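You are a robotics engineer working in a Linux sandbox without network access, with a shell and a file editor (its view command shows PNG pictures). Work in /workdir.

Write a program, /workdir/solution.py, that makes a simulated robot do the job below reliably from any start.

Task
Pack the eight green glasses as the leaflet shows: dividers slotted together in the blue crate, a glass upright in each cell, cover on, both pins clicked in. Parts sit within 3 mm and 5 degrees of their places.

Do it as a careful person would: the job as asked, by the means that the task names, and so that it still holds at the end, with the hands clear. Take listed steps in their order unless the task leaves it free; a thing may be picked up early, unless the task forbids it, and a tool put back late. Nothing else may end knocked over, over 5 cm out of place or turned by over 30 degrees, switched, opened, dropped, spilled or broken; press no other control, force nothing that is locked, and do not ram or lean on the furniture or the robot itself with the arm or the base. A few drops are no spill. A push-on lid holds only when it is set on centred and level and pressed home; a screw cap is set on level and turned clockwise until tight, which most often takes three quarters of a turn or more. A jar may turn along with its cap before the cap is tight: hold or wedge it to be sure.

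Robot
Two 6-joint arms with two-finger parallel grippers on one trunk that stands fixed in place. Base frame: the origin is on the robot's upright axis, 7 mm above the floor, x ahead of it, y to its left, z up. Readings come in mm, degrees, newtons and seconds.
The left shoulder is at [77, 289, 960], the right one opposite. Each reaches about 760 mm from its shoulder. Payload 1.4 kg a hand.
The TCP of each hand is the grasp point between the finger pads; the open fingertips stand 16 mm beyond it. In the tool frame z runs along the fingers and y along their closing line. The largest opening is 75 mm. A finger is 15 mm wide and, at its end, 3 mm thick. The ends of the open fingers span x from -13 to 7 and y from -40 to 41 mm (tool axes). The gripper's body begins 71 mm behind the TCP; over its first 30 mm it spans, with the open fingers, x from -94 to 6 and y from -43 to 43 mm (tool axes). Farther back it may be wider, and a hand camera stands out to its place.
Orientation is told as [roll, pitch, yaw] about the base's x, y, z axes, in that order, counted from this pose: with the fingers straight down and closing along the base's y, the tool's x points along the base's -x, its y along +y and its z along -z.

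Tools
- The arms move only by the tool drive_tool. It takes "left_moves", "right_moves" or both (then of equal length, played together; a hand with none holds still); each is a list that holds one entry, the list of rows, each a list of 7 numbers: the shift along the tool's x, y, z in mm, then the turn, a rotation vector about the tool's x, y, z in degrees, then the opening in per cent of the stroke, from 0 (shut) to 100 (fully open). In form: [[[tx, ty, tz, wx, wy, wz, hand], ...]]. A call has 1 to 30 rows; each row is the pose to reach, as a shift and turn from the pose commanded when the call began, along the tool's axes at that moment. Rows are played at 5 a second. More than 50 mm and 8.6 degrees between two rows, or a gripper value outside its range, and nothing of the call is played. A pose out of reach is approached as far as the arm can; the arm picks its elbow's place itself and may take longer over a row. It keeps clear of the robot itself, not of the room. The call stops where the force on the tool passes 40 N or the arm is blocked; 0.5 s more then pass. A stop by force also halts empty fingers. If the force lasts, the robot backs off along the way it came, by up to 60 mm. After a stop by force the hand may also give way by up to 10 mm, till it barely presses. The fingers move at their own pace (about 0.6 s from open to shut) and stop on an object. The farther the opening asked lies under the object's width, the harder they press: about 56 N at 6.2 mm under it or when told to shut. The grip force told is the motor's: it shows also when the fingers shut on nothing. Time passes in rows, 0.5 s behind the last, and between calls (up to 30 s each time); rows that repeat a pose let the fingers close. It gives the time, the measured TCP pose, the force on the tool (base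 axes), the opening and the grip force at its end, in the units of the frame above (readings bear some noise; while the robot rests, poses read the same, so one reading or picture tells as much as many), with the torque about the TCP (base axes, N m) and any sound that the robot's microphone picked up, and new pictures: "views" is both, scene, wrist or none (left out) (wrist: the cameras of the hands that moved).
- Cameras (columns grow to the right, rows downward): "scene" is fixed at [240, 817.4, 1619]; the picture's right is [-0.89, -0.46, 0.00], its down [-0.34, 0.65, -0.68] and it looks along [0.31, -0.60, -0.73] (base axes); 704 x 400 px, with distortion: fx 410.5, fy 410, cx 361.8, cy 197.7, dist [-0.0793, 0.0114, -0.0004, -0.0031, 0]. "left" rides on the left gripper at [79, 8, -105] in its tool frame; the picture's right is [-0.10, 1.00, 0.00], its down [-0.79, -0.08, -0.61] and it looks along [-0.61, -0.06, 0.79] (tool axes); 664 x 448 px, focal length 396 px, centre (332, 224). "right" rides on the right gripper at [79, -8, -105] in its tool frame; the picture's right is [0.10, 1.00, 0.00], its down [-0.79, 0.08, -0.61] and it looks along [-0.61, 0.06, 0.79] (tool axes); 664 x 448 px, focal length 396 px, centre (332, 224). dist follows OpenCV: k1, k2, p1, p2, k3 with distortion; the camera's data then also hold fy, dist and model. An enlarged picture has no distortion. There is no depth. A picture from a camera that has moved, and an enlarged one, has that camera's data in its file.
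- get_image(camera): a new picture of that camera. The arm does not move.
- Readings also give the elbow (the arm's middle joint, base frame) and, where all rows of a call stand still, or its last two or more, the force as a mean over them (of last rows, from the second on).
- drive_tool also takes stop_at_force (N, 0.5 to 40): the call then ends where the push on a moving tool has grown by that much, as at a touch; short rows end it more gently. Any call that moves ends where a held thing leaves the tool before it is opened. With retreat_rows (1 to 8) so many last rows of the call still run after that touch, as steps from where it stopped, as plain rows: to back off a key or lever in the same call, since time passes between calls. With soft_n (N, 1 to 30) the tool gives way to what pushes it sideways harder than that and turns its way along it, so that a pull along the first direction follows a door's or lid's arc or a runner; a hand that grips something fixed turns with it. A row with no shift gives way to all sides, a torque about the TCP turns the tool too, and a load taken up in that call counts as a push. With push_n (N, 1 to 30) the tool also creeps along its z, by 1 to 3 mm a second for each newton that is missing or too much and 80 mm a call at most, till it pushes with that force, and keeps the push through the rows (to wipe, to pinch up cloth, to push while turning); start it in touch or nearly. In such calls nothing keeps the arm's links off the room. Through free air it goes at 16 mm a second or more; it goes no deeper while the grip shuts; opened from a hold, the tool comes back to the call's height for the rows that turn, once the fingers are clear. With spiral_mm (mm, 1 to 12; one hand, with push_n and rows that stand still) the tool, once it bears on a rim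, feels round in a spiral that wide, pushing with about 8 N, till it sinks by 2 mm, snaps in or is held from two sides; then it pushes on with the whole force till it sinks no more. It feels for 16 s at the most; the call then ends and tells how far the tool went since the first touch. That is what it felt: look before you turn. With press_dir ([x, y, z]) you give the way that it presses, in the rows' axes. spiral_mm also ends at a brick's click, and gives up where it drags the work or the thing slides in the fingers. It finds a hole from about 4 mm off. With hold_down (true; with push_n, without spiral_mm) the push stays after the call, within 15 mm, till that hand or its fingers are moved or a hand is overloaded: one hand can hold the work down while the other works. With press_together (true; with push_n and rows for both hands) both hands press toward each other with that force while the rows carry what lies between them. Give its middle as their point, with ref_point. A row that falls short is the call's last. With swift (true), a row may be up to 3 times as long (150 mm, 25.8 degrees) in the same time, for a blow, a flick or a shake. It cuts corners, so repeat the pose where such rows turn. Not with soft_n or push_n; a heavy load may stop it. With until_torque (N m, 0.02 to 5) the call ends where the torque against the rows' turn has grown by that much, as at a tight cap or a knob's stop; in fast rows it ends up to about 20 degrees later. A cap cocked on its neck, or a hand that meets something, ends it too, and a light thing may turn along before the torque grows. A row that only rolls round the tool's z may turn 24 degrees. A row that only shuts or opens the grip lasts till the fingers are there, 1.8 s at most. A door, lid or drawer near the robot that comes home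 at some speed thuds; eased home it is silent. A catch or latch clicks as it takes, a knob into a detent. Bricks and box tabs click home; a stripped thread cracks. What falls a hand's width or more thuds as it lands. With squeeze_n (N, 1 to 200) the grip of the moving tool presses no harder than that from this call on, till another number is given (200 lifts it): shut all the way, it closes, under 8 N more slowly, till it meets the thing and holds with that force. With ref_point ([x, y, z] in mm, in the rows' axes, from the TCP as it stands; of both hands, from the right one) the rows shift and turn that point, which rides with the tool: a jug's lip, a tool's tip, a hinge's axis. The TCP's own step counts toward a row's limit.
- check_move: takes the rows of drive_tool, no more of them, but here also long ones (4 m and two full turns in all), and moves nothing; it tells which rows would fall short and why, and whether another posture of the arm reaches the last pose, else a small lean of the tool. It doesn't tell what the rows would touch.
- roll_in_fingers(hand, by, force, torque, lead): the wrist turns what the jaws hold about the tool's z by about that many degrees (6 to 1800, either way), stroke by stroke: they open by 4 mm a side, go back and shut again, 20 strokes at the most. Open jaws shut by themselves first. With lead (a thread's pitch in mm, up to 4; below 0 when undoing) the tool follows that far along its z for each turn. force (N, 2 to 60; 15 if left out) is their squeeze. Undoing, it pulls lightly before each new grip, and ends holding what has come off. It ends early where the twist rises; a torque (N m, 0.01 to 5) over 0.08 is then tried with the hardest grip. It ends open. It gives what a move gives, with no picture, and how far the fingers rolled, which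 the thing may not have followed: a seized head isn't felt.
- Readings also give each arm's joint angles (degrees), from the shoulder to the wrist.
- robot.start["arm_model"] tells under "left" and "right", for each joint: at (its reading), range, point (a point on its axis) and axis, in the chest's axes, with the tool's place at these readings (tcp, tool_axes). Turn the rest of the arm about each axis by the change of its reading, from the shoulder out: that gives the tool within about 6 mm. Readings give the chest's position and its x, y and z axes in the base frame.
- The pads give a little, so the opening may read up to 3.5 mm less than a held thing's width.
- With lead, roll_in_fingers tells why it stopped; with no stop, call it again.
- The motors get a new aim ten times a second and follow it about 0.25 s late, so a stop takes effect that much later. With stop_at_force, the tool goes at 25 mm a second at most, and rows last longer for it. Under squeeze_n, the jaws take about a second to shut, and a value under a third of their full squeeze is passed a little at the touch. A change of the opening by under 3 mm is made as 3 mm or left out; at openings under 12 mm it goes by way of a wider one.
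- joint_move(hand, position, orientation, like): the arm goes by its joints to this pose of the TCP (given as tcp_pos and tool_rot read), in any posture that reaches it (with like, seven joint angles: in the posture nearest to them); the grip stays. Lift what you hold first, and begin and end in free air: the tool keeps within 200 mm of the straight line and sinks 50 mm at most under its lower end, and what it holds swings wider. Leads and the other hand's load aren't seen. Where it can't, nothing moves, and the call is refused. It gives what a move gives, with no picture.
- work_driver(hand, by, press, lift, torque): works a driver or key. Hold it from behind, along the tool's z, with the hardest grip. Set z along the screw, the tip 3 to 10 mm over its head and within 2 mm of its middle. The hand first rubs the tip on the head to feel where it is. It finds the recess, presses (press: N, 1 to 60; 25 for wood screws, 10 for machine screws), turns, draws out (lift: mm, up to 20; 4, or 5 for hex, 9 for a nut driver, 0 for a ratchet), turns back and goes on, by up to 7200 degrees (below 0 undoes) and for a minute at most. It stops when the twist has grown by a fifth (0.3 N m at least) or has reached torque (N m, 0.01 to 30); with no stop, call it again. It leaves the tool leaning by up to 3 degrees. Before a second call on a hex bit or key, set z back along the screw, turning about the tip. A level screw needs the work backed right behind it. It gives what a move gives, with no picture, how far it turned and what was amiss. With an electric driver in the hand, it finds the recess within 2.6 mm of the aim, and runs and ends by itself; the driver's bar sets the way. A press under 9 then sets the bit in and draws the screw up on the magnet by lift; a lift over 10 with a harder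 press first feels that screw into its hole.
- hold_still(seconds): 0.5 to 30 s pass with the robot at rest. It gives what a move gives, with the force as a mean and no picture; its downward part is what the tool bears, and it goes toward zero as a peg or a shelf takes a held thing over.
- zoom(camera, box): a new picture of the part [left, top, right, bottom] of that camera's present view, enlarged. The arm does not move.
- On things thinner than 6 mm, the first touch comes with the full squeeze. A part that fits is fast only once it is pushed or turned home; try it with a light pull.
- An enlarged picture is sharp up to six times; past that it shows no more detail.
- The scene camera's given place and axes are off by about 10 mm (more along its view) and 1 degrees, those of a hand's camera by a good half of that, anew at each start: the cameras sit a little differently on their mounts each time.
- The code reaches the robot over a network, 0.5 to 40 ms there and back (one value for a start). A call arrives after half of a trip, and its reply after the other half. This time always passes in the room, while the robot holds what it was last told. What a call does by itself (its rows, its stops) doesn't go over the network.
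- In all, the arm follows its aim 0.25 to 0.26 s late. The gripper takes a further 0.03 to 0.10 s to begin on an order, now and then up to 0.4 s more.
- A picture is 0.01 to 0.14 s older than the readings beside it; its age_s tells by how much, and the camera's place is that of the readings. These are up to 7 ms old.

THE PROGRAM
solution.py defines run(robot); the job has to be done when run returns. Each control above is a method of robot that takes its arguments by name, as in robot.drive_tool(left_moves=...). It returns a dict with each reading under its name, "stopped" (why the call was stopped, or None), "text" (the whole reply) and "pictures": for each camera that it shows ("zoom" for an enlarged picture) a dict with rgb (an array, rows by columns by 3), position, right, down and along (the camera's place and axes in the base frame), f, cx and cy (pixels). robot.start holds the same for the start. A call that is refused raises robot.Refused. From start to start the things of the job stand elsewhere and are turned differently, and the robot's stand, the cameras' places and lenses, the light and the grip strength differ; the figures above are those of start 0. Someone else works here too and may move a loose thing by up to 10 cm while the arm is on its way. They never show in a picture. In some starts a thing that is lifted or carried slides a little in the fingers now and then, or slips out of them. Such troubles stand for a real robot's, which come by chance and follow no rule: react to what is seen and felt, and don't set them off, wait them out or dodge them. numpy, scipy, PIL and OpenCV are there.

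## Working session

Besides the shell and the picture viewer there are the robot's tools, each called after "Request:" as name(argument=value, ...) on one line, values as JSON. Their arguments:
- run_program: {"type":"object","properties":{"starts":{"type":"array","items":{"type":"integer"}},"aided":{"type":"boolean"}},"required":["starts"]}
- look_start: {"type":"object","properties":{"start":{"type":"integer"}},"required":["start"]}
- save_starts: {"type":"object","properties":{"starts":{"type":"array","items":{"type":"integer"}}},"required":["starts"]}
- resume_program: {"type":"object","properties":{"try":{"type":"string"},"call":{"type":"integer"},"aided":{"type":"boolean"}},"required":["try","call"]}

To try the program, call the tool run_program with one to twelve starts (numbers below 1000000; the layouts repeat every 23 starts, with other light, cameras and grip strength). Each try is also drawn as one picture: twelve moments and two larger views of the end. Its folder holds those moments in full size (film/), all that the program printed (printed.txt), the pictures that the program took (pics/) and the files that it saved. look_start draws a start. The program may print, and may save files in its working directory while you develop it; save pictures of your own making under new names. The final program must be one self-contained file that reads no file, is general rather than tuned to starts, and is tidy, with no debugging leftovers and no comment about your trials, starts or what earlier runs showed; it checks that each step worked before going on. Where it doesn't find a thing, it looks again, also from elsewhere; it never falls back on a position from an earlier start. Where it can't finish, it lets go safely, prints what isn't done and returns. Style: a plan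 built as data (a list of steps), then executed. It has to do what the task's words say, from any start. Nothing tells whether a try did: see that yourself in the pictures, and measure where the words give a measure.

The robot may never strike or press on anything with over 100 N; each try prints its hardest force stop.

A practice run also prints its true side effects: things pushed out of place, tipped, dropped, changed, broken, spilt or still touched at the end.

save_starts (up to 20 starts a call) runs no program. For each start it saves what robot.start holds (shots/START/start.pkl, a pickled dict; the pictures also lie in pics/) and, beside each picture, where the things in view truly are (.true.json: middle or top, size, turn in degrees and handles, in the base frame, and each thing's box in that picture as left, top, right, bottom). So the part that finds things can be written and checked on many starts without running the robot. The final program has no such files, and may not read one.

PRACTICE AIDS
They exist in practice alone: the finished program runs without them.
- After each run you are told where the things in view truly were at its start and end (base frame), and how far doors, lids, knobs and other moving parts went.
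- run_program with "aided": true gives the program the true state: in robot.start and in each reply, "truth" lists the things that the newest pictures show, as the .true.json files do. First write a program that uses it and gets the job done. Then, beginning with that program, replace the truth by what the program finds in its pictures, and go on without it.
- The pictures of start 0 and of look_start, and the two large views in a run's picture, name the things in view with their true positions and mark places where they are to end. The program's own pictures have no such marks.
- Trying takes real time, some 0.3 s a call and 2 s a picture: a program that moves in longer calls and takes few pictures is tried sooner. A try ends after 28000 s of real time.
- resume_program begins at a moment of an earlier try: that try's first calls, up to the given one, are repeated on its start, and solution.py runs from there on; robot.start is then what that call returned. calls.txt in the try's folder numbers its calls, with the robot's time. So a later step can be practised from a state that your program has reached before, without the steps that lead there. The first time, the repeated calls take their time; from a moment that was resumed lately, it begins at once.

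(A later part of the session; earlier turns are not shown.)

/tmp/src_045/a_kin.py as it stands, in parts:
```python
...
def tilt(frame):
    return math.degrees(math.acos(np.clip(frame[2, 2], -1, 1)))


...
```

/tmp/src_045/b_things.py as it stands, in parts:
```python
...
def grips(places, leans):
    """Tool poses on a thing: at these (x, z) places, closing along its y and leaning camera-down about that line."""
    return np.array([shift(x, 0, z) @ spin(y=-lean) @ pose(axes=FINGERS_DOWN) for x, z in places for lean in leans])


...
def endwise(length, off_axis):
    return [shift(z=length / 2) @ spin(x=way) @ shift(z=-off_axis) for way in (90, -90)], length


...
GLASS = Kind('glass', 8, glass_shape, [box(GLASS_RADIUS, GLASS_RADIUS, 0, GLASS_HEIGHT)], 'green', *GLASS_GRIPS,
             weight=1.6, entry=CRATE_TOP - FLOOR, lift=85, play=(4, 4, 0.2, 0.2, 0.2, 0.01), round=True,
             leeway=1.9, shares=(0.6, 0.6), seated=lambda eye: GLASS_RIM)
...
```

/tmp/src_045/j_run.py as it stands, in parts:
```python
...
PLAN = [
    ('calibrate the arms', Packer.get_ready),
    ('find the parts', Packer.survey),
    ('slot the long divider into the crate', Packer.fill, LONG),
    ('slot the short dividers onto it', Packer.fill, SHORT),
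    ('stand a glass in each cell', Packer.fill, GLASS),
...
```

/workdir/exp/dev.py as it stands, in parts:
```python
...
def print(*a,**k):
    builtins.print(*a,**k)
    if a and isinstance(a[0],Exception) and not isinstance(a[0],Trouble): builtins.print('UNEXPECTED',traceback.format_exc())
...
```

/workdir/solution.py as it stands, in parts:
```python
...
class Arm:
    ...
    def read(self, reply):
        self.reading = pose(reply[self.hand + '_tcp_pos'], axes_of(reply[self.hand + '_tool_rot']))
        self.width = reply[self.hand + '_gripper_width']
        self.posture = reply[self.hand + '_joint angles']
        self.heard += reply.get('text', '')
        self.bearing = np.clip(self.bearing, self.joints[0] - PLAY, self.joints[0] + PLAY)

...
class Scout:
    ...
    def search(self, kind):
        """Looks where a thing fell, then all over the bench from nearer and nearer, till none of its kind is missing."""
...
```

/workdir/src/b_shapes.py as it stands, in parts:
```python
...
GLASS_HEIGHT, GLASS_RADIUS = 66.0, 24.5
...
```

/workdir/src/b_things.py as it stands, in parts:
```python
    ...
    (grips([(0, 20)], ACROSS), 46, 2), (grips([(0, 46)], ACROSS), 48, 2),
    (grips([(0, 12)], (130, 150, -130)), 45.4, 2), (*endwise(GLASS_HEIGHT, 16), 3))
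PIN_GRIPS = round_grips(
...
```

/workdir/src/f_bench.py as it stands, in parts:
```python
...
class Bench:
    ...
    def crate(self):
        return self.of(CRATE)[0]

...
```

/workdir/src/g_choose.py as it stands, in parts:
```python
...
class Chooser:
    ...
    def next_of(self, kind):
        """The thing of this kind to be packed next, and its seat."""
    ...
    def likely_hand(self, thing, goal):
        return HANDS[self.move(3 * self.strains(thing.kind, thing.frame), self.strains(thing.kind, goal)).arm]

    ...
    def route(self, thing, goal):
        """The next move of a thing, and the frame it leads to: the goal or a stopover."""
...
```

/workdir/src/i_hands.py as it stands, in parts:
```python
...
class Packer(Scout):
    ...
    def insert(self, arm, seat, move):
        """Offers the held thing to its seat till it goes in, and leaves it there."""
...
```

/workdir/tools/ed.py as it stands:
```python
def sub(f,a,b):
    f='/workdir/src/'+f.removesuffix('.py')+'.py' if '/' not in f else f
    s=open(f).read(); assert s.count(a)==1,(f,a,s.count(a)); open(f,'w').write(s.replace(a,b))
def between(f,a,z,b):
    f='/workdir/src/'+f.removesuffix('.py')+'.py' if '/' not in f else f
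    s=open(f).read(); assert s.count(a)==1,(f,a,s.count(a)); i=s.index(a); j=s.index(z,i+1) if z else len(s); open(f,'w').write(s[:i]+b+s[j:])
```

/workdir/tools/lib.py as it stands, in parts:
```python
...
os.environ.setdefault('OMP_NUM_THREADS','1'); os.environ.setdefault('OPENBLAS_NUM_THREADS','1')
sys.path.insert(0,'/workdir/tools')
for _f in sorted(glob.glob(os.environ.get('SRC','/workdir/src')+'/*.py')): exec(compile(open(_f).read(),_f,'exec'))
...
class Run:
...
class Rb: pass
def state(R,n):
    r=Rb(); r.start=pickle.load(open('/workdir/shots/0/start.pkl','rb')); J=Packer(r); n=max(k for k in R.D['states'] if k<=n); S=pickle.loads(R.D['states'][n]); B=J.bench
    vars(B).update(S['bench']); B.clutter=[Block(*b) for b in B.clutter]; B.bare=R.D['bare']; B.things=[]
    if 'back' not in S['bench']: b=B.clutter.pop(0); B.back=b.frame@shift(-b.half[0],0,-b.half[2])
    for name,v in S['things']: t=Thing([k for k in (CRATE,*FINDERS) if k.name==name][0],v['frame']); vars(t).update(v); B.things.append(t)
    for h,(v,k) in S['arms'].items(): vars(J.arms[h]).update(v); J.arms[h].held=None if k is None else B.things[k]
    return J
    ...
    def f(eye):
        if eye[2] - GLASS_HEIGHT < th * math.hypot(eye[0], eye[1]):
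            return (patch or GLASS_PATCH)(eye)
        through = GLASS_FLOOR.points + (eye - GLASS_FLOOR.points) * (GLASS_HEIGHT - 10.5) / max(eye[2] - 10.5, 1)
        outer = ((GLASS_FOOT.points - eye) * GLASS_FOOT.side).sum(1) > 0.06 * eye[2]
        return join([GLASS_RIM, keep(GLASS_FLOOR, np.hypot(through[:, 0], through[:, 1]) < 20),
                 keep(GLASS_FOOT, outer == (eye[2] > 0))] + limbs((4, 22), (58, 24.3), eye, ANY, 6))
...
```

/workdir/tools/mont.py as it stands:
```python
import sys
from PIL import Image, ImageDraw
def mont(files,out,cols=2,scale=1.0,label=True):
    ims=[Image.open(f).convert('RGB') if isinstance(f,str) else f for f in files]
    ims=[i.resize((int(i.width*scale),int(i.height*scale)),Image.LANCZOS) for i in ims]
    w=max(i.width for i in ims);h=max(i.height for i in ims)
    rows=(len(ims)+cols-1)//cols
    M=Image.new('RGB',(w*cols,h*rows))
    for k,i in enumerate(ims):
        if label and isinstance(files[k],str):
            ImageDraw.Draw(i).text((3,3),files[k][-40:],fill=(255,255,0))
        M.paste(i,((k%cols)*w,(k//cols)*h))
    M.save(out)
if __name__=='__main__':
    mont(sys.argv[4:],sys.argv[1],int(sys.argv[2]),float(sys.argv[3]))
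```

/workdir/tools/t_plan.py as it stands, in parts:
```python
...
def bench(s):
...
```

```bash
cd /workdir && cat > /tmp/e.py <<'E'
import sys; sys.path.insert(0,'/workdir/tools')
from ed import *
sub('b_things',"""    (grips([(0, 12)], (130, 150, -130)), 45.4, 2), (*endwise(GLASS_HEIGHT, 16), 3))""",
"""    (grips([(0, 12)], (130, 139, 150, -130)), 45.4, 2), (*endwise(GLASS_HEIGHT, 16), 3),
    (grips([(-5, 3)], (138,)), 45, 8), (grips([(5, 63)], (-38,)), 48.5, 8))""")
E
python3 /tmp/e.py; grep -n "CARRY" runs/045_start63/out.txt | tail -9; grep -n "CARRY" runs/045_start71/out.txt | tail -7; cat > /tmp/t.py <<'E'
import sys; sys.path.insert(0,'/workdir/tools')
from lib import *
for r in ('63','71'):
    R=Run(r); J=state(R,9999); B=J.bench; g,seat=J.chooser.next_of(GLASS); goal=B.crate.frame@seat
    print(J.chooser.likely_hand(g,goal)); m,f=J.chooser.route(g,goal); print(m,f[:3,3],tilt(f))
E
python3 /tmp/t.py
```

```text
365:[610 797s p169] CARRY glass 2 call 610 cpu 37
371:[616 810s p171] CARRY glass 2 call 616 cpu 40
418:[682 900s p190] CARRY glass 2 call 682 cpu 46
452:[752 979s p202] CARRY glass 1 call 752 cpu 47
454:[753 980s p202] CARRY glass 1 call 753 cpu 47
456:[754 980s p202] CARRY glass 1 call 754 cpu 47
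458:[755 981s p202] CARRY glass 1 call 755 cpu 47
460:[756 982s p202] CARRY glass 1 call 756 cpu 47
462:[757 983s p202] CARRY glass 1 call 757 cpu 47
328:[527 731s p158] CARRY glass 2 call 527 cpu 38
355:[567 780s p168] CARRY glass 1 call 567 cpu 39
364:[588 812s p173] CARRY glass 1 call 588 cpu 41
368:[592 818s p174] CARRY glass 1 call 592 cpu 41
370:[594 824s p174] CARRY glass 1 call 594 cpu 41
372:[595 824s p174] CARRY glass 1 call 595 cpu 41
374:[596 825s p174] CARRY glass 1 call 596 cpu 41
right
Move(cost=np.float64(12.16834251114258), arm=np.int64(1), twin=np.int64(17), grip=np.int64(41), goal_twin=np.int64(0)) [ 459.78 -342.18  767.82] 88.0
right
Move(cost=np.float64(8.687080123423598), arm=np.int64(1), twin=np.int64(22), grip=np.int64(44), goal_twin=np.int64(7)) [564.49 -48.56 760.27] 88.0
```

```bash
cd /workdir && ls && cat build.sh && cat exp/e31.py && cat exp/dev.py && wc -l src/*.py
```

```text
__pycache__
build.sh
exp
pics
runs
shots
solution.py
src
start0
tools
view
#!/bin/bash
# build.sh [extra files]: concatenates the sources into solution.py
cd /workdir; (for f in $(LC_ALL=C ls src/*.py); do cat $f; echo; done; cat /dev/null "$@") > solution.py; python -m py_compile solution.py && wc -l solution.py

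RESUME=[('039_start26',573),('039_start29',579),('039_start47',638),('039_start50',615),('039_start53',650)]
del PLAN[5:7]; del PLAN[2:4]
def fresh(J):
    for t in J.bench.things: t.qualms=0.
    return True
PLAN.insert(2,('first',fresh))


# ======== development harness (not part of the final program)
import pickle, time, sys, traceback
np.set_printoptions(precision=1,suppress=True,linewidth=220)
DEV=dict(pics=[],calls=[],truth=None,t=0.,n=0,marks=[])
def say(*a): print('[%d %.0fs p%d]'%(DEV['n'],DEV['t'],len(DEV['pics'])-1),*a,flush=True)
DROP=dict(rows=None)
def maybe_drop(robot,name,kw):
    if DROP['rows'] is None or name!='drive_tool' or not JOB.busy.held: return
    a=JOB.busy; key=a.hand+'_moves'; rows=[list(r) for r in kw[key][0]]; k=DROP['rows']
    if k>=len(rows): DROP['rows']-=len(rows); return
    DROP['rows']=None; rows=(rows+rows[-1:]*3)[:k+3]
    for r in rows[k:]: r[6]=min(100,(a.width+9)/.75)
    robot.drive_tool(**{key:[rows]}); DEV['n']+=1; r=robot.drive_tool(**{key:[[[0]*7]*3]}); say('NOTE practice drop'); return {**r,'stopped':'the held thing left the tool'}
class Rec:
    def __init__(s,robot): s.r=robot; s.start=robot.start; s.Refused=robot.Refused; DEV['truth']=robot.start.get('truth')
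    def __getattr__(s,name):
        def f(**kw):
            DEV['n']+=1
            try: r=maybe_drop(s.r,name,kw) or getattr(s.r,name)(**kw)
            except s.Refused as e: say('REFUSED',name,e); raise
            DEV['t']=r.get('time_s',DEV['t'])
            if r.get('pictures'): DEV['truth']=r.get('truth')
            DEV['calls'].append((name,kw,{k:v for k,v in r.items() if k not in('pictures','truth')}))
            extra=[l for l in r.get('text','').split('\n') if l and not l.startswith(('time_s','left_','right_','chest')) and 'joints allow' not in l and (r.get('stopped') or 'stops so far' not in l)]
            if name in('drive_tool','joint_move','hold_still') and (extra or r.get('stopped')): say('TEXT',name,r.get('stopped'),' | '.join(extra)[:300])
            return r
        return f
_picture=Arm.picture
def _pic(self,box=None):
    p=_picture(self); p.k=len(DEV['pics'])
    DEV['pics'].append(dict(cam=self.hand if box is None else 'zoom',hand=self.hand,eye=p.eye.copy(),gains=p.gains,f=p.focal,c=p.centre,clear=cv2.imencode('.png',p.clear)[1],truth=DEV['truth'],
        tool=self.tool,hold=self.hold.copy(),held=self.held and self.held.kind.name,width=self.width,n=DEV['n'],t=DEV['t']))
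    return p
Arm.picture=_pic
_cal=Arm.calibrate
def _calib(self,S):
    C,m=_cal(self,S)
    if len(S)>=10 or m.max()>9: say('cal',self.hand,C[:3,3],'%.1f'%heading(C),m,self.errors if len(S)>=10 else '')
    return C,m
Arm.calibrate=_calib
def true_things(name): return [t for t in DEV['truth'] or [] if name in t['name']]
NAMES={LONG:'long div',SHORT:'short div',COVER:'cover',GLASS:'dessert',PIN:'pin',CRATE:'blue glass',HOLDER:'holder'}
def true_in_crate(kind,near):
    c=true_things('blue glass'); T=true_things(NAMES[kind])
    if not c or not T: return None
    C=facing(pose((*c[0]['centre'][:2],c[0]['foot_top_z'][0]),turn((0,0,c[0]['yaw']))),JOB.bench.crate.frame)
    return min((np.r_[apply(inverse(C),(*t['centre'][:2],t['foot_top_z'][0]))-near,t['tilt']] for t in T),key=lambda d:np.linalg.norm(d[:3]))
_refit=refit
def refit(picture,shape,guess,*a):
    f=_refit(picture,shape,guess,*a); who=sys._getframe(1).f_code.co_name
    if who.startswith(('<','find')): return f
    say('  fit',who,'%.2f'%f.share,f.count,difference(guess,f.frame))
    e=shape(apply(inverse(f.frame),picture.eye[:3,3])); DEV.setdefault('fits',[]).append((getattr(picture,'k',None),who,Edges(*(np.float32(c) if c.ndim>1 else c for c in e))._asdict(),f.frame,guess)); return f
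def traced(cls,name,before=None,after=None):
    old=getattr(cls,name)
    def new(self,*a,**k):
        if before: say(name.upper(),*before(self,*a,**k))
        r=old(self,*a,**k)
        w=after and after(self,r,*a,**k)
        if w: say(name,'->',*w)
        return r
    setattr(cls,name,new)
def snapshot():
    B=JOB.bench; K=lambda t:B.things.index(t) if t in B.things else None
    DEV.setdefault('states',{})[DEV['n']]=pickle.dumps(dict(things=[(t.kind.name,{k:v for k,v in vars(t).items() if k not in('kind','shape')}) for t in B.things],bench={k:([tuple(b) for b in v] if k=='clutter' else v) for k,v in vars(B).items() if k not in('things','bare','fallen')},
        arms={h:({k:v for k,v in vars(a).items() if k not in('robot','held')},K(a.held)) for h,a in JOB.arms.items()},busy=JOB.busy and JOB.busy.hand)); DEV['bare']=np.float32(B.bare); return 'call %d cpu %.0f'%(DEV['n'],time.process_time())
def restore(J,D,n):
    S=pickle.loads(D['states'][n]); B=J.bench; vars(B).update(S['bench']); B.clutter=[Block(*b) for b in B.clutter]; B.bare=D['bare']; B.things=[]
    if 'back' not in S['bench']: b=B.clutter.pop(0); B.back=b.frame@shift(-b.half[0],0,-b.half[2])
    for name,v in S['things']: t=Thing([k for k in NAMES if k.name==name][0],v['frame']); vars(t).update(v); B.things.append(t)
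    for h,(v,k) in S['arms'].items(): vars(J.arms[h]).update(v); J.arms[h].held=None if k is None else B.things[k]
    J.busy=S['busy'] and J.arms[S['busy']]
_init=Packer.__init__
def _newinit(self,robot):
    global JOB
    JOB=self
    if 'RESUME' in globals():
        def apart(r):
            T=[d for d in pickle.load(open('/workdir/runs/%s/dev.pkl'%r[0],'rb'))['pics'] if d['n']<=r[1]][-1]['truth']
            return np.mean([min(np.linalg.norm(np.subtract(a['centre'],b['centre'])) for b in T) for a in robot.start['truth']])
        run_,n=min(RESUME,key=apart); print('resumed',run_,n); robot.start={**pickle.load(open('/workdir/shots/0/start.pkl','rb'))}; _init(self,robot); restore(self,pickle.load(open('/workdir/runs/%s/dev.pkl'%run_,'rb')),n); DEV['n']=n; del PLAN[:2]
    else: _init(self,robot)
Packer.__init__=_newinit
traced(Packer,'carry',lambda s,k:(k.name,len(s.bench.vacant(k)),snapshot()))
traced(Chooser,'route',lambda s,t,g:(snapshot(),))
traced(Chooser,'crate_move',lambda s:(snapshot(),[(k.name[:5],len(s.bench.of(k))) for k in FINDERS]),lambda s,r:(r and (int(r[0].arm),difference(s.bench.crate.frame,facing(r[1],s.bench.crate.frame))),))
traced(Packer,'take',lambda s,a,t,m:(a.hand,t.kind.name,t.middle,'tilt %.0f lean %.0f cost %.1f grip'%(tilt(t.frame),180-tilt(t.frame@t.kind.holds[m.twin,m.grip]),m.cost),m.grip),lambda s,r,a,t,m:('width',a.width,'lag',a.lag))
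traced(Packer,'insert',None,lambda s,r,a,seat,m:('TRUE',[true_in_crate(k,seat[:3,3]) for k,ss in SEATS.items() if any(np.allclose(x[:3,3],seat[:3,3]) for x in ss)]))
traced(Packer,'offer',None,lambda s,r,a,seat,o:(r,o,'%.1f'%s.height(a,seat)))
traced(Packer,'click_in',lambda s,p:(snapshot(),),lambda s,r,p:(s.busy.hand,'lean %.0f'%(180-tilt(s.busy.tool)),p.clicked,true_in_crate(PIN,p.seat[:3,3])))
traced(Arm,'press',None,lambda s,r,f,o=None:(f,s.tool[:3,3],DEV['calls'][-1][2].get(s.hand+'_ft_force')) if f>4 else None)
traced(Scout,'locate_crate',lambda s,a:(a.hand,),lambda s,r,a:(s.bench.crate.frame[:3,3],heading(s.bench.crate.frame)))
def held_error(s,r,a,p):
    F=inverse(s.bench.crate.frame)@a.tool@a.hold; c=true_things('blue glass'); T=true_things(NAMES[a.held.kind]); m=apply(F,a.held.kind.middle)
    if not c or not T: return ('width',a.width)
    C=facing(pose((*c[0]['centre'][:2],c[0]['foot_top_z'][0]),turn((0,0,c[0]['yaw']))),s.bench.crate.frame)
    t=min(T,key=lambda t:np.linalg.norm(apply(inverse(C),t['centre'])-m))
    return 'width',a.width,'true-est',apply(inverse(C),t['centre'])-m,'yaw %.1f tilt %s/%.1f'%(wrap(t['yaw']-c[0]['yaw']-heading(F),90),t['tilt'],tilt(F))
traced(Packer,'see_held',None,held_error)
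traced(Packer,'regrip',lambda s,a,m:())
traced(Packer,'set_down',lambda s,a,f:(f[:3,3],))
import builtins
def print(*a,**k):
    builtins.print(*a,**k)
    if a and isinstance(a[0],Exception) and not isinstance(a[0],Trouble): builtins.print('UNEXPECTED',traceback.format_exc())
_run=globals().get('run')
def run(robot):
    old=sys.stdout; sys.stdout=open('out.txt','w'); t=time.process_time()
    try: (globals().get('experiment') or _run)(Rec(robot))
    except Exception: traceback.print_exc(file=sys.stdout); print(traceback.format_exc().split("\n")[-2],file=old)
    finally:
        say('cpu %.0f'%(time.process_time()-t)); pickle.dump(DEV,open('dev.pkl','wb')); sys.stdout.close(); sys.stdout=old
    14 src/_head.py
   131 src/a_kin.py
   298 src/b_shapes.py
   166 src/b_things.py
   175 src/c_vision.py
   240 src/d_arm.py
   228 src/e_find.py
   256 src/f_bench.py
   190 src/g_choose.py
   243 src/h_scene.py
   337 src/i_hands.py
    42 src/j_run.py
  2320 total
```

```bash
cd /workdir && cat src/j_run.py && cat > exp/e46.py <<'EOF'

RESUME=[('045_start63',752),('045_start71',588)]
del PLAN[5:7]; del PLAN[2:4]
def fresh(J):
    for t in J.bench.things: t.qualms=0.
    return True
PLAN.insert(2,('first',fresh))
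EOF
./build.sh exp/dev.py exp/e46.py
```

```text
# ---------------------------------------------------------------- the plan
# Each step is repeated until it tells that it is done.

PLAN = [
    ('calibrate the arms', Packer.get_ready),
    ('find the parts', Packer.survey),
    ('slot the long divider into the crate', Packer.fill, LONG),
    ('slot the short dividers onto it', Packer.fill, SHORT),
    ('stand a glass in each cell', Packer.fill, GLASS),
    ('put the cover on', Packer.fill, COVER),
    ('click both pins in', Packer.fill, PIN),
    ('take the hands away', Packer.clear_hands),
]


def perform(packer, action, *arguments):
    """Tells whether the step got done."""
    mishaps = 0
    for _ in range(36):
        try:
            if mishaps:
                packer.recover()
            if action(packer, *arguments):
                return True
            mishaps = 0
        except Exception as trouble:  # whatever it is, the hand is freed and the step is tried again
            print(trouble)
            mishaps += 1
            if mishaps == 6:
                break
    return False


def run(robot):
    packer = Packer(robot)
    for number, (_, *step) in enumerate(PLAN):
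        if not perform(packer, *step):
            perform(packer, Packer.clear_hands)
            print('Not done:', '; '.join(name for name, *_ in PLAN[number:]))
            return
2453 solution.py
```

```bash
cd /workdir && cat src/i_hands.py
```

```text
# ---------------------------------------------------------------- handling

# Where a thing is offered to its seat, one after the other: along the fingers' plane, across it, and turned.
OFFERS = [(0, 0, 0)] * 2 + [sign * np.array(offset) for offset in
                            [(2.5, 0, 0), (0, 2, 0), (2, 2, 0), (2, -2, 0), (5, 0, 0), (0, 0, 0.8), (0, 4.5, 0), (8, 0, 0)]
                            for sign in (0, -1, 1)]
PUSHES = (4, 8, 12, 15, 18, 21, 24, 27, 30, 33, 35)  # N on a pin
SLIDES = [shift(x, 0, z) @ spin(y=pitch) for x, z, pitch in
          [(4, 0, 0), (-4, 0, 0), (8, 0, 0), (-8, 0, 0), (0, 4, 0), (0, 8, 0), (0, -4, 0), (0, 0, 5), (0, 0, -5),
           (0, 0, 10), (0, 0, -10), (0, 4, 5), (0, 4, -5)]]


def raised(tool, height):
    return shift(z=height) @ tool


def backed_off(tool, distance):
    """The pose from which open fingers go straight down over what they are to grip."""
    return pose(distance * unit(UP - tool[2, 1] * tool[:3, 1])) @ tool


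def clicked(arm):
    return 'snap' in arm.heard or 'click' in arm.heard


class Packer(Scout):
    """Takes things, carries them and puts them into their seats."""

    def __init__(self, robot):
        super().__init__(robot)
        self.chooser = Chooser(self.bench, list(self.arms.values()))

    def see_held(self, arm, picture):
        """Measures how the thing sits in the fingers."""
        kind = arm.held.kind
        if not arm.holding:
            raise Trouble(f'the {kind.name} has slipped out of the hand')
        shape = self.bench.crate_shape() if kind is CRATE else kind.shape
        found = refit(picture, placed(shape, arm.grasp), arm.tool, 2.5, (1.5, 0.6, 1.5, 1.8, 2, 1.8), SLIDES, 0.2)
        if found.share > kind.shares[0] and found.count > 11:
            arm.hold = inverse(arm.tool) @ found.frame @ arm.grasp
            if found.share > kind.shares[1]:
                arm.grasp = arm.hold

    def opening(self, tool, thing, width):
        """An opening that leaves the fingers as much room outside as inside."""
        gap = gaps(self.bench.blocks([thing]), balls_at(tool[None], gripper_balls(width + SPARE)))[0]
        return width + np.clip(SPARE / 2 + gap, 5, 14)

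    def take(self, arm, thing, move):
        """Brings the open fingers down over a thing and grips it."""
        def see_grip(look):
            if not self.see_thing(look, thing, 2.5, 0.3):
                raise Trouble(f'the {kind.name} is not between the fingers')
            return thing.frame @ hold

        kind = thing.kind
        hold, width = kind.holds[move.twin, move.grip], kind.widths[move.grip]
        opening, arm.opening = self.opening(thing.frame @ hold, thing, width), STROKE
        thing.shun(hold)  # until it has worked
        picture = self.bench.peek(arm, backed_off(thing.frame @ hold, 55), thing.hull, kind.aside)
        if not self.see_thing(picture, thing, *((6, 0.55) if thing.looks < 2 else (3, 0.3))):
            raise Trouble(f'the {kind.name} is not where it was')
        arm.opening = opening
        self.bench.travel(arm, backed_off(thing.frame @ hold, 45))
        arm.settle(backed_off(thing.frame @ hold, 30), (opening - width) / 6)
        arm.slide(thing.frame @ hold, 9)
        if np.linalg.norm(difference(arm.tool, thing.frame @ hold)[:3]) > 9:
            raise Trouble(f'the hand does not get down to the {kind.name}')
        arm.home_in(see_grip, 1.2)
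        self.close_on(arm, thing, move)
        thing.qualms, thing.looks = 0.0, 0

    def close_on(self, arm, thing, move):
        """Grips the thing that is between the open fingers."""
        kind, before = thing.kind, arm.tool
        grip, width = kind.grips[move.grip], kind.widths[move.grip]
        for squeeze in (6, 200) if kind.round else (200,):
            arm.grip(0, squeeze_n=squeeze)
            if not max(0.45 * width, width - 4.8) < arm.width < 1.04 * width + 0.9:
                raise Trouble(f'the fingers missed the {kind.name}')
        slip = difference(inverse(grip), inverse(before) @ thing.frame @ kind.twins[move.twin])
        arm.grasp = arm.hold = inverse(grip) @ nudge(slip * [1, 0, 1, 0, 1, 0])
        arm.held, thing.frame, thing.seat = thing, before @ arm.hold, None
        for part in self.bench.packed if kind is CRATE else ():
            part.seat = kind.twins[move.twin] @ part.seat
        self.bench.vacate(thing)

    def lift(self, arm):
        arm.slide(raised(arm.tool, arm.held.kind.lift), 16)
        self.see_held(arm, arm.picture())

    def regrip(self, arm, move):
        """Stands the held divider beside its rack and grips it anew: edge-on, a slide in the fingers hardly shows."""
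        def see_grip(look):  # it may lean on a finger, so the hand follows it only along its length
            seen = refit(look, thing.kind.shape, thing.frame, 5, (4, 1, 0.3, 5, 0.1, 1), SLIDES[:4])
            thing.frame = thing.frame @ shift(difference(thing.frame, seen.frame)[0])
            return thing.frame @ grip

        thing = arm.held
        grip = thing.kind.grips[move.grip]
        frames = np.array([levelled(thing.frame) @ shift(y=y) for y in (-14, 14)])
        frame = frames[gaps(self.bench.blocks([thing]), balls_at(frames @ grip, gripper_balls(12))).argmax()]
        arm.slide(raised(arm.tool, 35))
        self.bench.travel(arm, raised(frame @ grip, thing.kind.lift + 20))
        arm.settle(raised(frame @ grip, 45), 1.5)
        arm.slide(raised(frame @ grip, 5), 6)
        arm.held, rack, thing.frame = None, thing.frame, frame
        arm.grip(9)
        arm.slide(frame @ grip)
        arm.home_in(see_grip, 2.5)
        self.close_on(arm, thing, move._replace(twin=0))
        self.lift(arm)
        thing.frame = rack

    def let_go(self, arm):
        thing = arm.held
        thing.frame, arm.held = arm.tool @ arm.hold, None
        self.bench.set_crate(self.bench.crate.frame)
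        arm.press(0)
        arm.grip(self.opening(arm.tool, thing, arm.width + 1.5))
        arm.slide(backed_off(arm.tool, 50), 16)

    def set_down(self, arm, frame):
        kind = arm.held.kind
        self.bench.travel(arm, raised(frame @ inverse(arm.hold), kind.lift))
        self.see_held(arm, arm.picture())
        arm.settle(raised(frame @ inverse(arm.hold), 20), 1.2, 16)
        arm.slide(raised(frame @ inverse(arm.hold), -6), 5)
        arm.press(2)
        self.let_go(arm)

    def over(self, arm, seat, height, offer=(0, 0, 0)):
        """The tool's pose when what it holds is so high over that seat."""
        frame = self.bench.crate.frame @ shift(z=height) @ seat
        return frame @ shift(*offer[:2]) @ spin(z=offer[2]) @ inverse(arm.hold)

    def height(self, arm, seat):
        """How high the held thing is over its seat."""
        return (inverse(self.bench.crate.frame @ seat) @ arm.tool @ arm.hold)[2, 3]

    def approach(self, arm, seat):
        """Takes the held thing high over its seat, making sure of the crate on the way."""
        kind, crate = arm.held.kind, self.bench.crate
        for _ in range(2):
            picture = self.bench.peek(arm, self.over(arm, seat, kind.lift), apply(crate.frame, CRATE_POINTS))
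            self.see_held(arm, picture)
            if self.see_crate(arm, picture, *((0.8, 0.25) if kind is COVER else (7, 0.55))):
                break
            self.locate_crate(self.use(HANDS[arm.hand == 'left']) if kind is COVER else arm)
            self.use(arm.hand)
        self.bench.travel(arm, self.over(arm, seat, kind.lift))
        arm.settle(self.over(arm, seat, kind.lift - 10), 2.5)

    def align(self, arm, seat, height, offer, within):
        """Sees the held thing and the crate in one picture, and brings the thing to that height over its seat."""
        def see_both(picture):
            self.see_held(arm, picture)
            if arm.held.kind is not COVER and not self.see_crate(arm, picture, 2, 0.4) and height > 1:
                raise Trouble('the crate is not where it was')
            return self.over(arm, seat, height, offer)

        arm.home_in(see_both, within)

    def offer(self, arm, seat, offer):
        """Lowers the held thing gently into the mouth of its seat; tells whether it went in."""
        kind = arm.held.kind
        for height in (kind.entry + 6, kind.entry - 14, 10)[:3 if kind.entry > 20 else 1]:
            arm.slide(self.over(arm, seat, height, offer), 7)
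            if self.height(arm, seat) > height + 8:
                return False
            if height > kind.entry:
                self.align(arm, seat, kind.entry + 4, offer, 1.5 if kind is GLASS else 0.8)
        if kind is GLASS:  # nothing guides it to the middle of its cell
            self.align(arm, seat, 0.7, (0.9, 0, 0), 0.6)
        elif kind is PIN:  # pressed this far, it stands firmly enough for the last push
            arm.slide(self.over(arm, seat, 0, offer), 7)
            for force in PUSHES[:3]:
                arm.press(force, self.over(arm, seat, 0, offer))
        else:
            arm.slide(self.over(arm, seat, -3, offer), 7)
            arm.press(4)
        return self.height(arm, seat) < {GLASS: 7, COVER: 3, PIN: 6}.get(kind, 14) or clicked(arm)

    def insert(self, arm, seat, move):
        """Offers the held thing to its seat till it goes in, and leaves it there."""
        thing, arm.heard, in_place = arm.held, '', False
        for count, offer in enumerate(OFFERS):
            try:
                if count > 1 and not any(offer) and thing.kind in (LONG, SHORT) and not self.bench.strays(thing.kind):
                    self.regrip(arm, move)
                if not (any(offer) and in_place):
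                    self.approach(arm, seat)
                if self.offer(arm, seat, offer):
                    break
                in_place = True
            except Trouble:
                in_place = False
                if not arm.holding:
                    raise
            arm.slide(raised(arm.tool, max(thing.kind.entry + 8 - self.height(arm, seat), 8)))
        else:
            raise Trouble(f'the {thing.kind.name} does not go into its seat')
        self.leave_in(arm, seat)

    def leave_in(self, arm, seat):
        """Lets go of a thing in its seat and checks how it sits."""
        thing = arm.held
        self.let_go(arm)
        thing.seat, thing.clicked = seat, clicked(arm)
        self.bench.set_crate(self.bench.crate.frame)
        self.confirm(arm, thing)

    def ease_cover_down(self):
        """Wiggles a cover that is pinned at one end and has sprung onto the crate's rim at the other."""
        self.search(COVER)
        cover, seat = self.chooser.next_of(COVER)
        move, _ = self.chooser.route(cover, cover.frame)
        arm = self.use(HANDS[move.arm])
        self.take(arm, cover, move)
        seat = facing(seat, inverse(self.bench.crate.frame) @ cover.frame)
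        with contextlib.suppress(Trouble):
            for x, y, _ in [*ring([(0, 5)]), (0, 0, 0)]:
                arm.slide(self.over(arm, seat, -2, (x, y, 0)), 4)
        self.leave_in(arm, seat)

    def click_in(self, pin):
        """Presses with the shut fingertips on the head of a pin that stands in its hole, till it clicks."""
        def see_head(look):
            if not self.see_crate(arm, look, 2, 0.3):
                raise Trouble('the crate is not where it was')
            return raised(pose(askew) @ pin.frame @ touch, 13)

        bench = self.bench
        which, touch = self.chooser.push(pin)
        arm = self.use(HANDS[which])
        arm.opening = STROKE
        picture = bench.peek(arm, raised(pin.frame @ touch, 45), np.r_[pin.hull, apply(bench.crate.frame, CRATE_POINTS)])
        if not self.see_crate(arm, picture, 7):
            picture = self.locate_crate(arm)
        askew = (self.confirm(arm, pin, picture) - pin.frame)[:3] @ [0, 0, PIN_LENGTH, 1] * [1, 1, 0]
        askew -= np.clip(askew, -1.5, 1.5)
        arm.opening, arm.heard = 0, ''
        bench.travel(arm, raised(pose(askew) @ pin.frame @ touch, 30))
        arm.slide(raised(pose(askew) @ pin.frame @ touch, 16))
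        arm.home_in(see_head, 0.8)
        arm.slide(pose(askew) @ pin.frame @ touch, 5)
        with contextlib.suppress(Trouble):  # as the pin snaps home, the hand may be stopped
            for force in PUSHES:
                arm.press(force, pin.frame @ touch)
                if clicked(arm) or force > 8 and np.hypot(*arm.misses(pin.frame @ touch)[0, :2]) > 8:
                    break
            arm.press(4)
        pin.clicked = clicked(arm)
        arm.slide(raised(arm.tool, 40))

    def carry(self, kind):
        """Brings one thing of this kind into a seat, if need be by way of stopovers at which it is gripped anew."""
        bench = self.bench
        thing, seat = self.chooser.next_of(kind)
        for _ in range(4):
            goal = bench.crate.frame @ seat
            if thing.seat is None and not self.inspect(self.use(self.chooser.likely_hand(thing, goal)), thing):
                break
            move, frame = self.chooser.route(thing, goal)
            arm = self.use(HANDS[move.arm])
            if kind is COVER:  # it will veil the crate, so that is measured beforehand
                tool = raised(goal @ kind.holds[move.goal_twin, move.grip], kind.lift)
                if not self.see_crate(arm, bench.peek(arm, tool, apply(bench.crate.frame, CRATE_POINTS)), 7):
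                    self.locate_crate(arm)
                    break
            self.take(arm, thing, move)
            self.lift(arm)
            if frame is goal:
                self.insert(arm, seat @ kind.twins[move.goal_twin], move)
                break
            self.set_down(arm, frame @ kind.twins[move.goal_twin])

    def move_crate(self):
        """Moves the crate, while it is still light, to where it is easier to pack; tells whether that was needed."""
        bench = self.bench
        better = not any(thing.kind is GLASS for thing in bench.packed) and self.chooser.crate_move()
        if better:
            move, frame = better
            arm = self.use(HANDS[move.arm])
            before = bench.crate.frame
            self.locate_crate(arm)
            if np.linalg.norm(difference(before, bench.crate.frame)) < 8:
                self.take(arm, bench.crate, move)
                self.lift(arm)
                self.set_down(arm, frame @ CRATE.twins[move.goal_twin])
                self.locate_crate(arm)
        return bool(better)

    def fill(self, kind):
        """One more step toward having a thing in each seat of its kind; tells whether all are seen to be there."""
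        bench = self.bench
        proud = [pin for pin in bench.packed if pin.kind is PIN and not pin.clicked]
        if kind is PIN and bench.vacant(COVER):
            self.ease_cover_down()
        elif proud:
            self.click_in(proud[0])
            self.confirm(self.busy, *bench.of(COVER))
        elif bench.vacant(kind):
            self.search(kind)
            if not self.move_crate():
                self.carry(kind)
        else:
            picture = self.locate_crate(self.busy)
            for thing in bench.of(kind) if kind.round else ():
                self.confirm(self.busy, thing, picture)
            return not bench.vacant(kind)
        return False

    def recover(self):
        """Frees the working hand after a mishap: what it still holds goes back to where it was taken from."""
        arm = self.busy
        if arm is None:
            return
        if not arm.holding:
            if arm.held:
                self.bench.lose(arm.held, arm.tool @ arm.hold)
                self.robot.hold_still(seconds=4)
            arm.held = None
            arm.grip(min(max(arm.width + 6, 12), STROKE))
        if arm.tool[2, 3] < self.bench.table + 150:
            arm.slide(raised(arm.tool, 45))
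        if arm.held:
            self.set_down(arm, arm.held.frame)

    def clear_hands(self):
        if self.busy and self.busy.held:
            self.recover()
        for arm in self.arms.values():
            self.rest(arm)
        return True
```

Request:
resume_program(try="045_start63", call=752, aided=true)

```text
start 63: the program ran to its end; ended at 1137 s after 107 calls; force stops 0; side effects: none; picture: runs/046_start63/film.png
truly, at the start (base frame, mm): blue glass crate middle [482.0, -47.0, 760.0], turned 129.0 degrees; long divider middle [494.0, 349.0, 765.0], turned 0.0 degrees; short divider middle [569.0, 390.0, 765.0], turned 0.0 degrees; short divider middle [419.0, 391.0, 765.0], turned 0.0 degrees; short divider middle [494.0, 433.0, 765.0], turned 0.0 degrees; green dessert glass middle [620.0, -284.0, 778.0], turned -72.0 degrees; green dessert glass middle [626.0, -352.0, 778.0], turned -83.0 degrees; green dessert glass middle [652.0, -429.0, 778.0], turned -116.0 degrees; green dessert glass middle [537.0, -282.0, 778.0], turned -83.0 degrees; green dessert glass middle [546.0, -362.0, 778.0], turned -83.0 degrees; green dessert glass middle [556.0, -441.0, 778.0], turned -83.0 degrees; green dessert glass middle [419.0, -301.0, 778.0], turned 89.0 degrees; green dessert glass middle [467.0, -371.0, 778.0], turned -83.0 degrees; clear crate cover middle [493.0, 253.0, 778.0], turned 0.0 degrees; red locking pin middle [501.0, -424.0, 755.0], turned 135.0 degrees; red locking pin middle [402.0, -416.0, 755.0], turned 169.0 degrees
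truly, at the end (base frame, mm): blue glass crate middle [443.0, -23.0, 760.0], turned 96.0 degrees; long divider middle [443.0, -23.0, 761.0], turned -84.0 degrees; short divider middle [449.0, -87.0, 761.0], turned 6.0 degrees; short divider middle [442.0, -23.0, 761.0], turned 6.0 degrees; short divider middle [437.0, 41.0, 761.0], turned 6.0 degrees; green dessert glass middle [403.0, 71.0, 774.0], turned -29.0 degrees; green dessert glass middle [464.0, 75.0, 774.0], turned -118.0 degrees; green dessert glass middle [470.0, 13.0, 774.0], turned -62.0 degrees; green dessert glass middle [416.0, -59.0, 774.0], turned -46.0 degrees; green dessert glass middle [410.0, 7.0, 774.0], turned -34.0 degrees; green dessert glass middle [474.0, -52.0, 774.0], turned -22.0 degrees; green dessert glass middle [423.0, -122.0, 774.0], turned 56.0 degrees; green dessert glass middle [482.0, -115.0, 774.0], turned -109.0 degrees; clear crate cover middle [517.0, 270.0, 778.0], turned 0.0 degrees; red locking pin middle [501.0, -424.0, 755.0], turned 135.0 degrees; red locking pin middle [402.0, -416.0, 755.0], turned 169.0 degrees
```

Request:
resume_program(try="045_start71", call=588, aided=true)

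```text
start 71: the program ran to its end; ended at 1028 s after 171 calls; force stops 0; side effects: none; picture: runs/047_start71/film.png
truly, at the start (base frame, mm): blue glass crate middle [444.0, 17.0, 759.0], turned 1.0 degrees; long divider middle [444.0, 423.0, 764.0], turned 7.0 degrees; short divider middle [514.0, 473.0, 764.0], turned 7.0 degrees; short divider middle [365.0, 456.0, 764.0], turned 7.0 degrees; short divider middle [435.0, 507.0, 764.0], turned 7.0 degrees; green dessert glass middle [516.0, -111.0, 769.0], turned -133.0 degrees; green dessert glass middle [584.0, -268.0, 777.0], turned -84.0 degrees; green dessert glass middle [629.0, -361.0, 777.0], turned 2.0 degrees; green dessert glass middle [501.0, -216.0, 777.0], turned -134.0 degrees; green dessert glass middle [517.0, -316.0, 777.0], turned 140.0 degrees; green dessert glass middle [343.0, -309.0, 775.0], turned -1.0 degrees; green dessert glass middle [386.0, -186.0, 777.0], turned 122.0 degrees; green dessert glass middle [425.0, -285.0, 777.0], turned -84.0 degrees; clear crate cover middle [455.0, 328.0, 777.0], turned 7.0 degrees; red locking pin middle [521.0, -380.0, 754.0], turned 12.0 degrees; red locking pin middle [441.0, -391.0, 754.0], turned -132.0 degrees
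truly, at the end (base frame, mm): blue glass crate middle [359.0, 39.0, 759.0], turned -86.0 degrees; long divider middle [359.0, 39.0, 760.0], turned -86.0 degrees; short divider middle [354.0, 103.0, 760.0], turned 4.0 degrees; short divider middle [363.0, -25.0, 760.0], turned 4.0 degrees; short divider middle [359.0, 39.0, 760.0], turned 4.0 degrees; green dessert glass middle [386.0, 72.0, 773.0], turned -107.0 degrees; green dessert glass middle [322.0, 133.0, 773.0], turned -45.0 degrees; green dessert glass middle [383.0, 136.0, 773.0], turned -1.0 degrees; green dessert glass middle [326.0, 67.0, 773.0], turned -110.0 degrees; green dessert glass middle [391.0, 9.0, 773.0], turned -178.0 degrees; green dessert glass middle [336.0, -59.0, 773.0], turned -29.0 degrees; green dessert glass middle [395.0, -55.0, 773.0], turned 71.0 degrees; green dessert glass middle [331.0, 5.0, 773.0], turned -34.0 degrees; clear crate cover middle [454.0, 329.0, 777.0], turned 6.0 degrees; red locking pin middle [521.0, -380.0, 754.0], turned 12.0 degrees; red locking pin middle [441.0, -391.0, 754.0], turned -132.0 degrees
```

```bash
cd /workdir && ls runs | tail -5 && grep -v '  fit' runs/046_start63/out.txt | cut -c1-200 | head -60; echo ------; grep -v '  fit' runs/047_start71/out.txt | cut -c1-200 | head -70
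```

```text
045_start70
045_start71
045_start73
046_start63
047_start71
resumed 045_start63 752
[752 0s p-1] CARRY glass 1 call 752 cpu 1
[755 990s p0] ROUTE call 755 cpu 2
[755 990s p0] TAKE right glass [ 743.1 -418.6  762.6] tilt 89 lean 50 cost 12.8 grip 41
the glass is not where it was
[759 1000s p1] CARRY glass 1 call 759 cpu 5
[761 1004s p2] ROUTE call 761 cpu 5
[761 1004s p2] TAKE right glass [ 743.  -418.   764.2] tilt 89 lean 50 cost 15.1 grip 41
[774 1021s p5] take -> width 43.7 lag [-0.1 -0.3  0.1 -0.7 -0.1 -0. ]
[776 1024s p6] see_held -> width 43.7 true-est [ 0.  -0.6  0.9] yaw -2.4 tilt 87/95.8
[776 1024s p6] SET_DOWN [ 459.8 -342.2  767.8]
[778 1027s p7] see_held -> width 43.7 true-est [ 5.2 -0.4  3.1] yaw -5.4 tilt 79/88.1
[787 1041s p8] ROUTE call 787 cpu 9
[787 1041s p8] TAKE right glass [ 482.5 -305.2  763.4] tilt 89 lean 22 cost 2.9 grip 25
[807 1062s p12] take -> width 46.3 lag [-0.1  0.3  0.2 -1.  -0.  -0.2]
[809 1064s p13] see_held -> width 46.3 true-est [0.2 4.2 4.4] yaw -10.7 tilt 88/88.6
[809 1064s p13] SET_DOWN [ 412.  -564.   743.4]
[811 1068s p14] see_held -> width 46.3 true-est [ 4.7  5.5 -4. ] yaw -24.1 tilt 15/19.6
[822 1085s p15] ROUTE call 822 cpu 14
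[822 1085s p15] TAKE right glass [ 417.8 -568.4  775.4] tilt 1 lean 21 cost 1.1 grip 15
[830 1098s p17] take -> width 45.4 lag [-0.1  0.  -0.1  0.4 -0.   0.1]
[832 1100s p18] see_held -> width 45.4 true-est [ 4.   3.  -4.1] yaw -19.2 tilt 0/2.8
[834 1105s p19] see_held -> width 45.2 true-est [ 0.4  0.2 -0.2] yaw -18.4 tilt 2/1.3
[838 1110s p20] see_held -> width 45.2 true-est [-0.7  0.1  0.2] yaw -18.9 tilt 0/0.7
[842 1113s p21] see_held -> width 45.2 true-est [-0.6  0.6 -0.5] yaw -18.9 tilt 0/0.7
[845 1116s p22] see_held -> width 45.2 true-est [ 0.   0.1 -0.3] yaw -18.1 tilt 0/0.5
[849 1119s p23] see_held -> width 45.2 true-est [-0.1  0.6  0.2] yaw -18.9 tilt 0/0.4
[849 1119s p23] offer -> True (0, 0, 0) 0.6
[854 1127s p24] insert -> TRUE [array([ 1. , -0.6,  0. ,  0. ])]
[854 1127s p24] LOCATE_CRATE right
[856 1128s p25] locate_crate -> [442.2 -17.9 738.1] 96.0710379841411
[859 1137s p25] cpu 14
------
resumed 045_start71 588
[588 0s p-1] CARRY glass 1 call 588 cpu 1
[590 814s p0] ROUTE call 590 cpu 2
[590 814s p0] TAKE right glass [ 746.  -314.8  763.2] tilt 90 lean 50 cost 8.7 grip 44
the fingers missed the glass
[603 833s p3] CARRY glass 1 call 603 cpu 5
[611 845s p7] CARRY glass 1 call 611 cpu 8
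[613 848s p8] ROUTE call 613 cpu 9
[613 848s p8] TAKE right glass [ 744.6 -306.3  764.9] tilt 88 lean 50 cost 8.3 grip 44
[626 867s p11] take -> width 65.6 lag [-0.1  0.4 -0.4  0.2 -0.3 -0.2]
[628 869s p12] see_held -> width 65.6 true-est [-5.5 -5.2 -7.1] yaw 2.0 tilt 88/88.7
[628 869s p12] SET_DOWN [564.5 -48.6 760.3]
[630 874s p13] see_held -> width 65.6 true-est [-3.8 -9.1 -0.2] yaw 2.2 tilt 88/89.2
[641 895s p14] ROUTE call 641 cpu 13
[641 895s p14] TAKE left glass [549.1 -21.  757.2] tilt 85 lean 45 cost 3.9 grip 3
the glass is not where it was
[645 903s p15] CARRY glass 1 call 645 cpu 13
[647 907s p16] ROUTE call 647 cpu 14
[647 907s p16] TAKE left glass [550.  -19.9 757.6] tilt 85 lean 45 cost 5.5 grip 3
[661 924s p19] take -> width 47.6 lag [-0.1 -0.5  0.7 -0.2  0.   0.1]
[663 926s p20] see_held -> width 47.6 true-est [ 0.5 -0.2 -0.7] yaw -27.5 tilt 89/89.3
[665 932s p21] see_held -> width 47.6 true-est [-0.1 -0.8 -0.4] yaw 34.6 tilt 1/1.0
[671 939s p22] see_held -> width 47.6 true-est [-0.1 -0.6  0.4] yaw 34.6 tilt 0/0.3
[676 942s p23] see_held -> width 47.6 true-est [ 0.5 -0.5 -1. ] yaw 34.9 tilt 0/0.5
[679 945s p24] see_held -> width 47.6 true-est [ 0.1 -0.5  0.1] yaw 34.6 tilt 1/0.8
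[687 953s p25] see_held -> width 47.6 true-est [ 0.8 -1.  -0.4] yaw 33.9 tilt 1/1.0
[695 959s p26] see_held -> width 47.6 true-est [ 0.4 -0.9 -0.4] yaw 34.1 tilt 1/0.8
[703 965s p27] see_held -> width 47.6 true-est [ 0.4  0.  -0. ] yaw 33.9 tilt 0/0.6
[703 965s p27] offer -> True (0, 0, 0) 1.2
[708 971s p28] insert -> TRUE [array([1. , 2.7, 0. , 0. ])]
[708 971s p28] CARRY glass 1 call 708 cpu 15
[708 971s p28] ROUTE call 708 cpu 15
[708 971s p28] TAKE left glass [379.7 141.3 775.8] tilt 0 lean 20 cost 1.7 grip 15
[722 986s p31] take -> width 45.6 lag [ 0.1 -0.5  0.4 -0.   0.   0.1]
[724 988s p32] see_held -> width 45.6 true-est [-0.6 -0.5  0.8] yaw 34.2 tilt 0/1.2
[726 990s p33] see_held -> width 45.6 true-est [-0.2 -0.9  0.1] yaw 35.1 tilt 0/0.7
[732 996s p34] see_held -> width 45.6 true-est [-0.1 -1.3  1.1] yaw 35.2 tilt 0/1.0
[738 1000s p35] see_held -> width 45.6 true-est [ 0.3 -1.1  1. ] yaw 35.1 tilt 0/0.4
[741 1004s p36] see_held -> width 45.6 true-est [ 0.  -0.7  0.4] yaw 35.1 tilt 0/0.4
[748 1010s p37] see_held -> width 45.6 true-est [ 0.2 -1.   0.4] yaw 34.9 tilt 0/0.6
[748 1010s p37] offer -> True (0, 0, 0) 0.7
[753 1017s p38] insert -> TRUE [array([0.9, 0.7, 0. , 0. ])]
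[753 1017s p38] LOCATE_CRATE left
[755 1019s p39] locate_crate -> [354.4  44.4 738.5] -85.964143704083
[759 1028s p40] cpu 15
```

```bash
cd /workdir && ./build.sh && python3 - <<'EOF'
import ast,re,collections
s=open('solution.py').read(); t=ast.parse(s)
names=[]
for n in ast.walk(t):
    if isinstance(n,(ast.FunctionDef,ast.ClassDef)): names.append(n.name)
for n in t.body:
    if isinstance(n,ast.Assign):
        for x in ast.walk(n):
            if isinstance(x,ast.Name) and isinstance(x.ctx,ast.Store): names.append(x.id)
    if isinstance(n,(ast.Import,ast.ImportFrom)):
        for a in n.names: names.append(a.asname or a.name)
for n in ast.walk(t):
    if isinstance(n,ast.Attribute) and isinstance(n.ctx,ast.Store): names.append(n.attr)
use=collections.Counter()
for n in ast.walk(t):
    if isinstance(n,ast.Name) and isinstance(n.ctx,ast.Load): use[n.id]+=1
    if isinstance(n,ast.Attribute) and isinstance(n.ctx,ast.Load): use[n.attr]+=1
print(sorted({n for n in names if not use[n]}))
print(max(len(l) for l in s.split('\n')))
print([ (i+1,l) for i,l in enumerate(s.split('\n')) if re.search(r'truth|open\(|pickle|trial|practice|debug|start [0-9]',l)])
EOF
python3 -m pyflakes solution.py 2>&1 | head
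```

```text
2332 solution.py
['_', '__call__', '__post_init__', 'radii', 'run', 'turn_of']
127
[]
python3.13: No module named pyflakes
```

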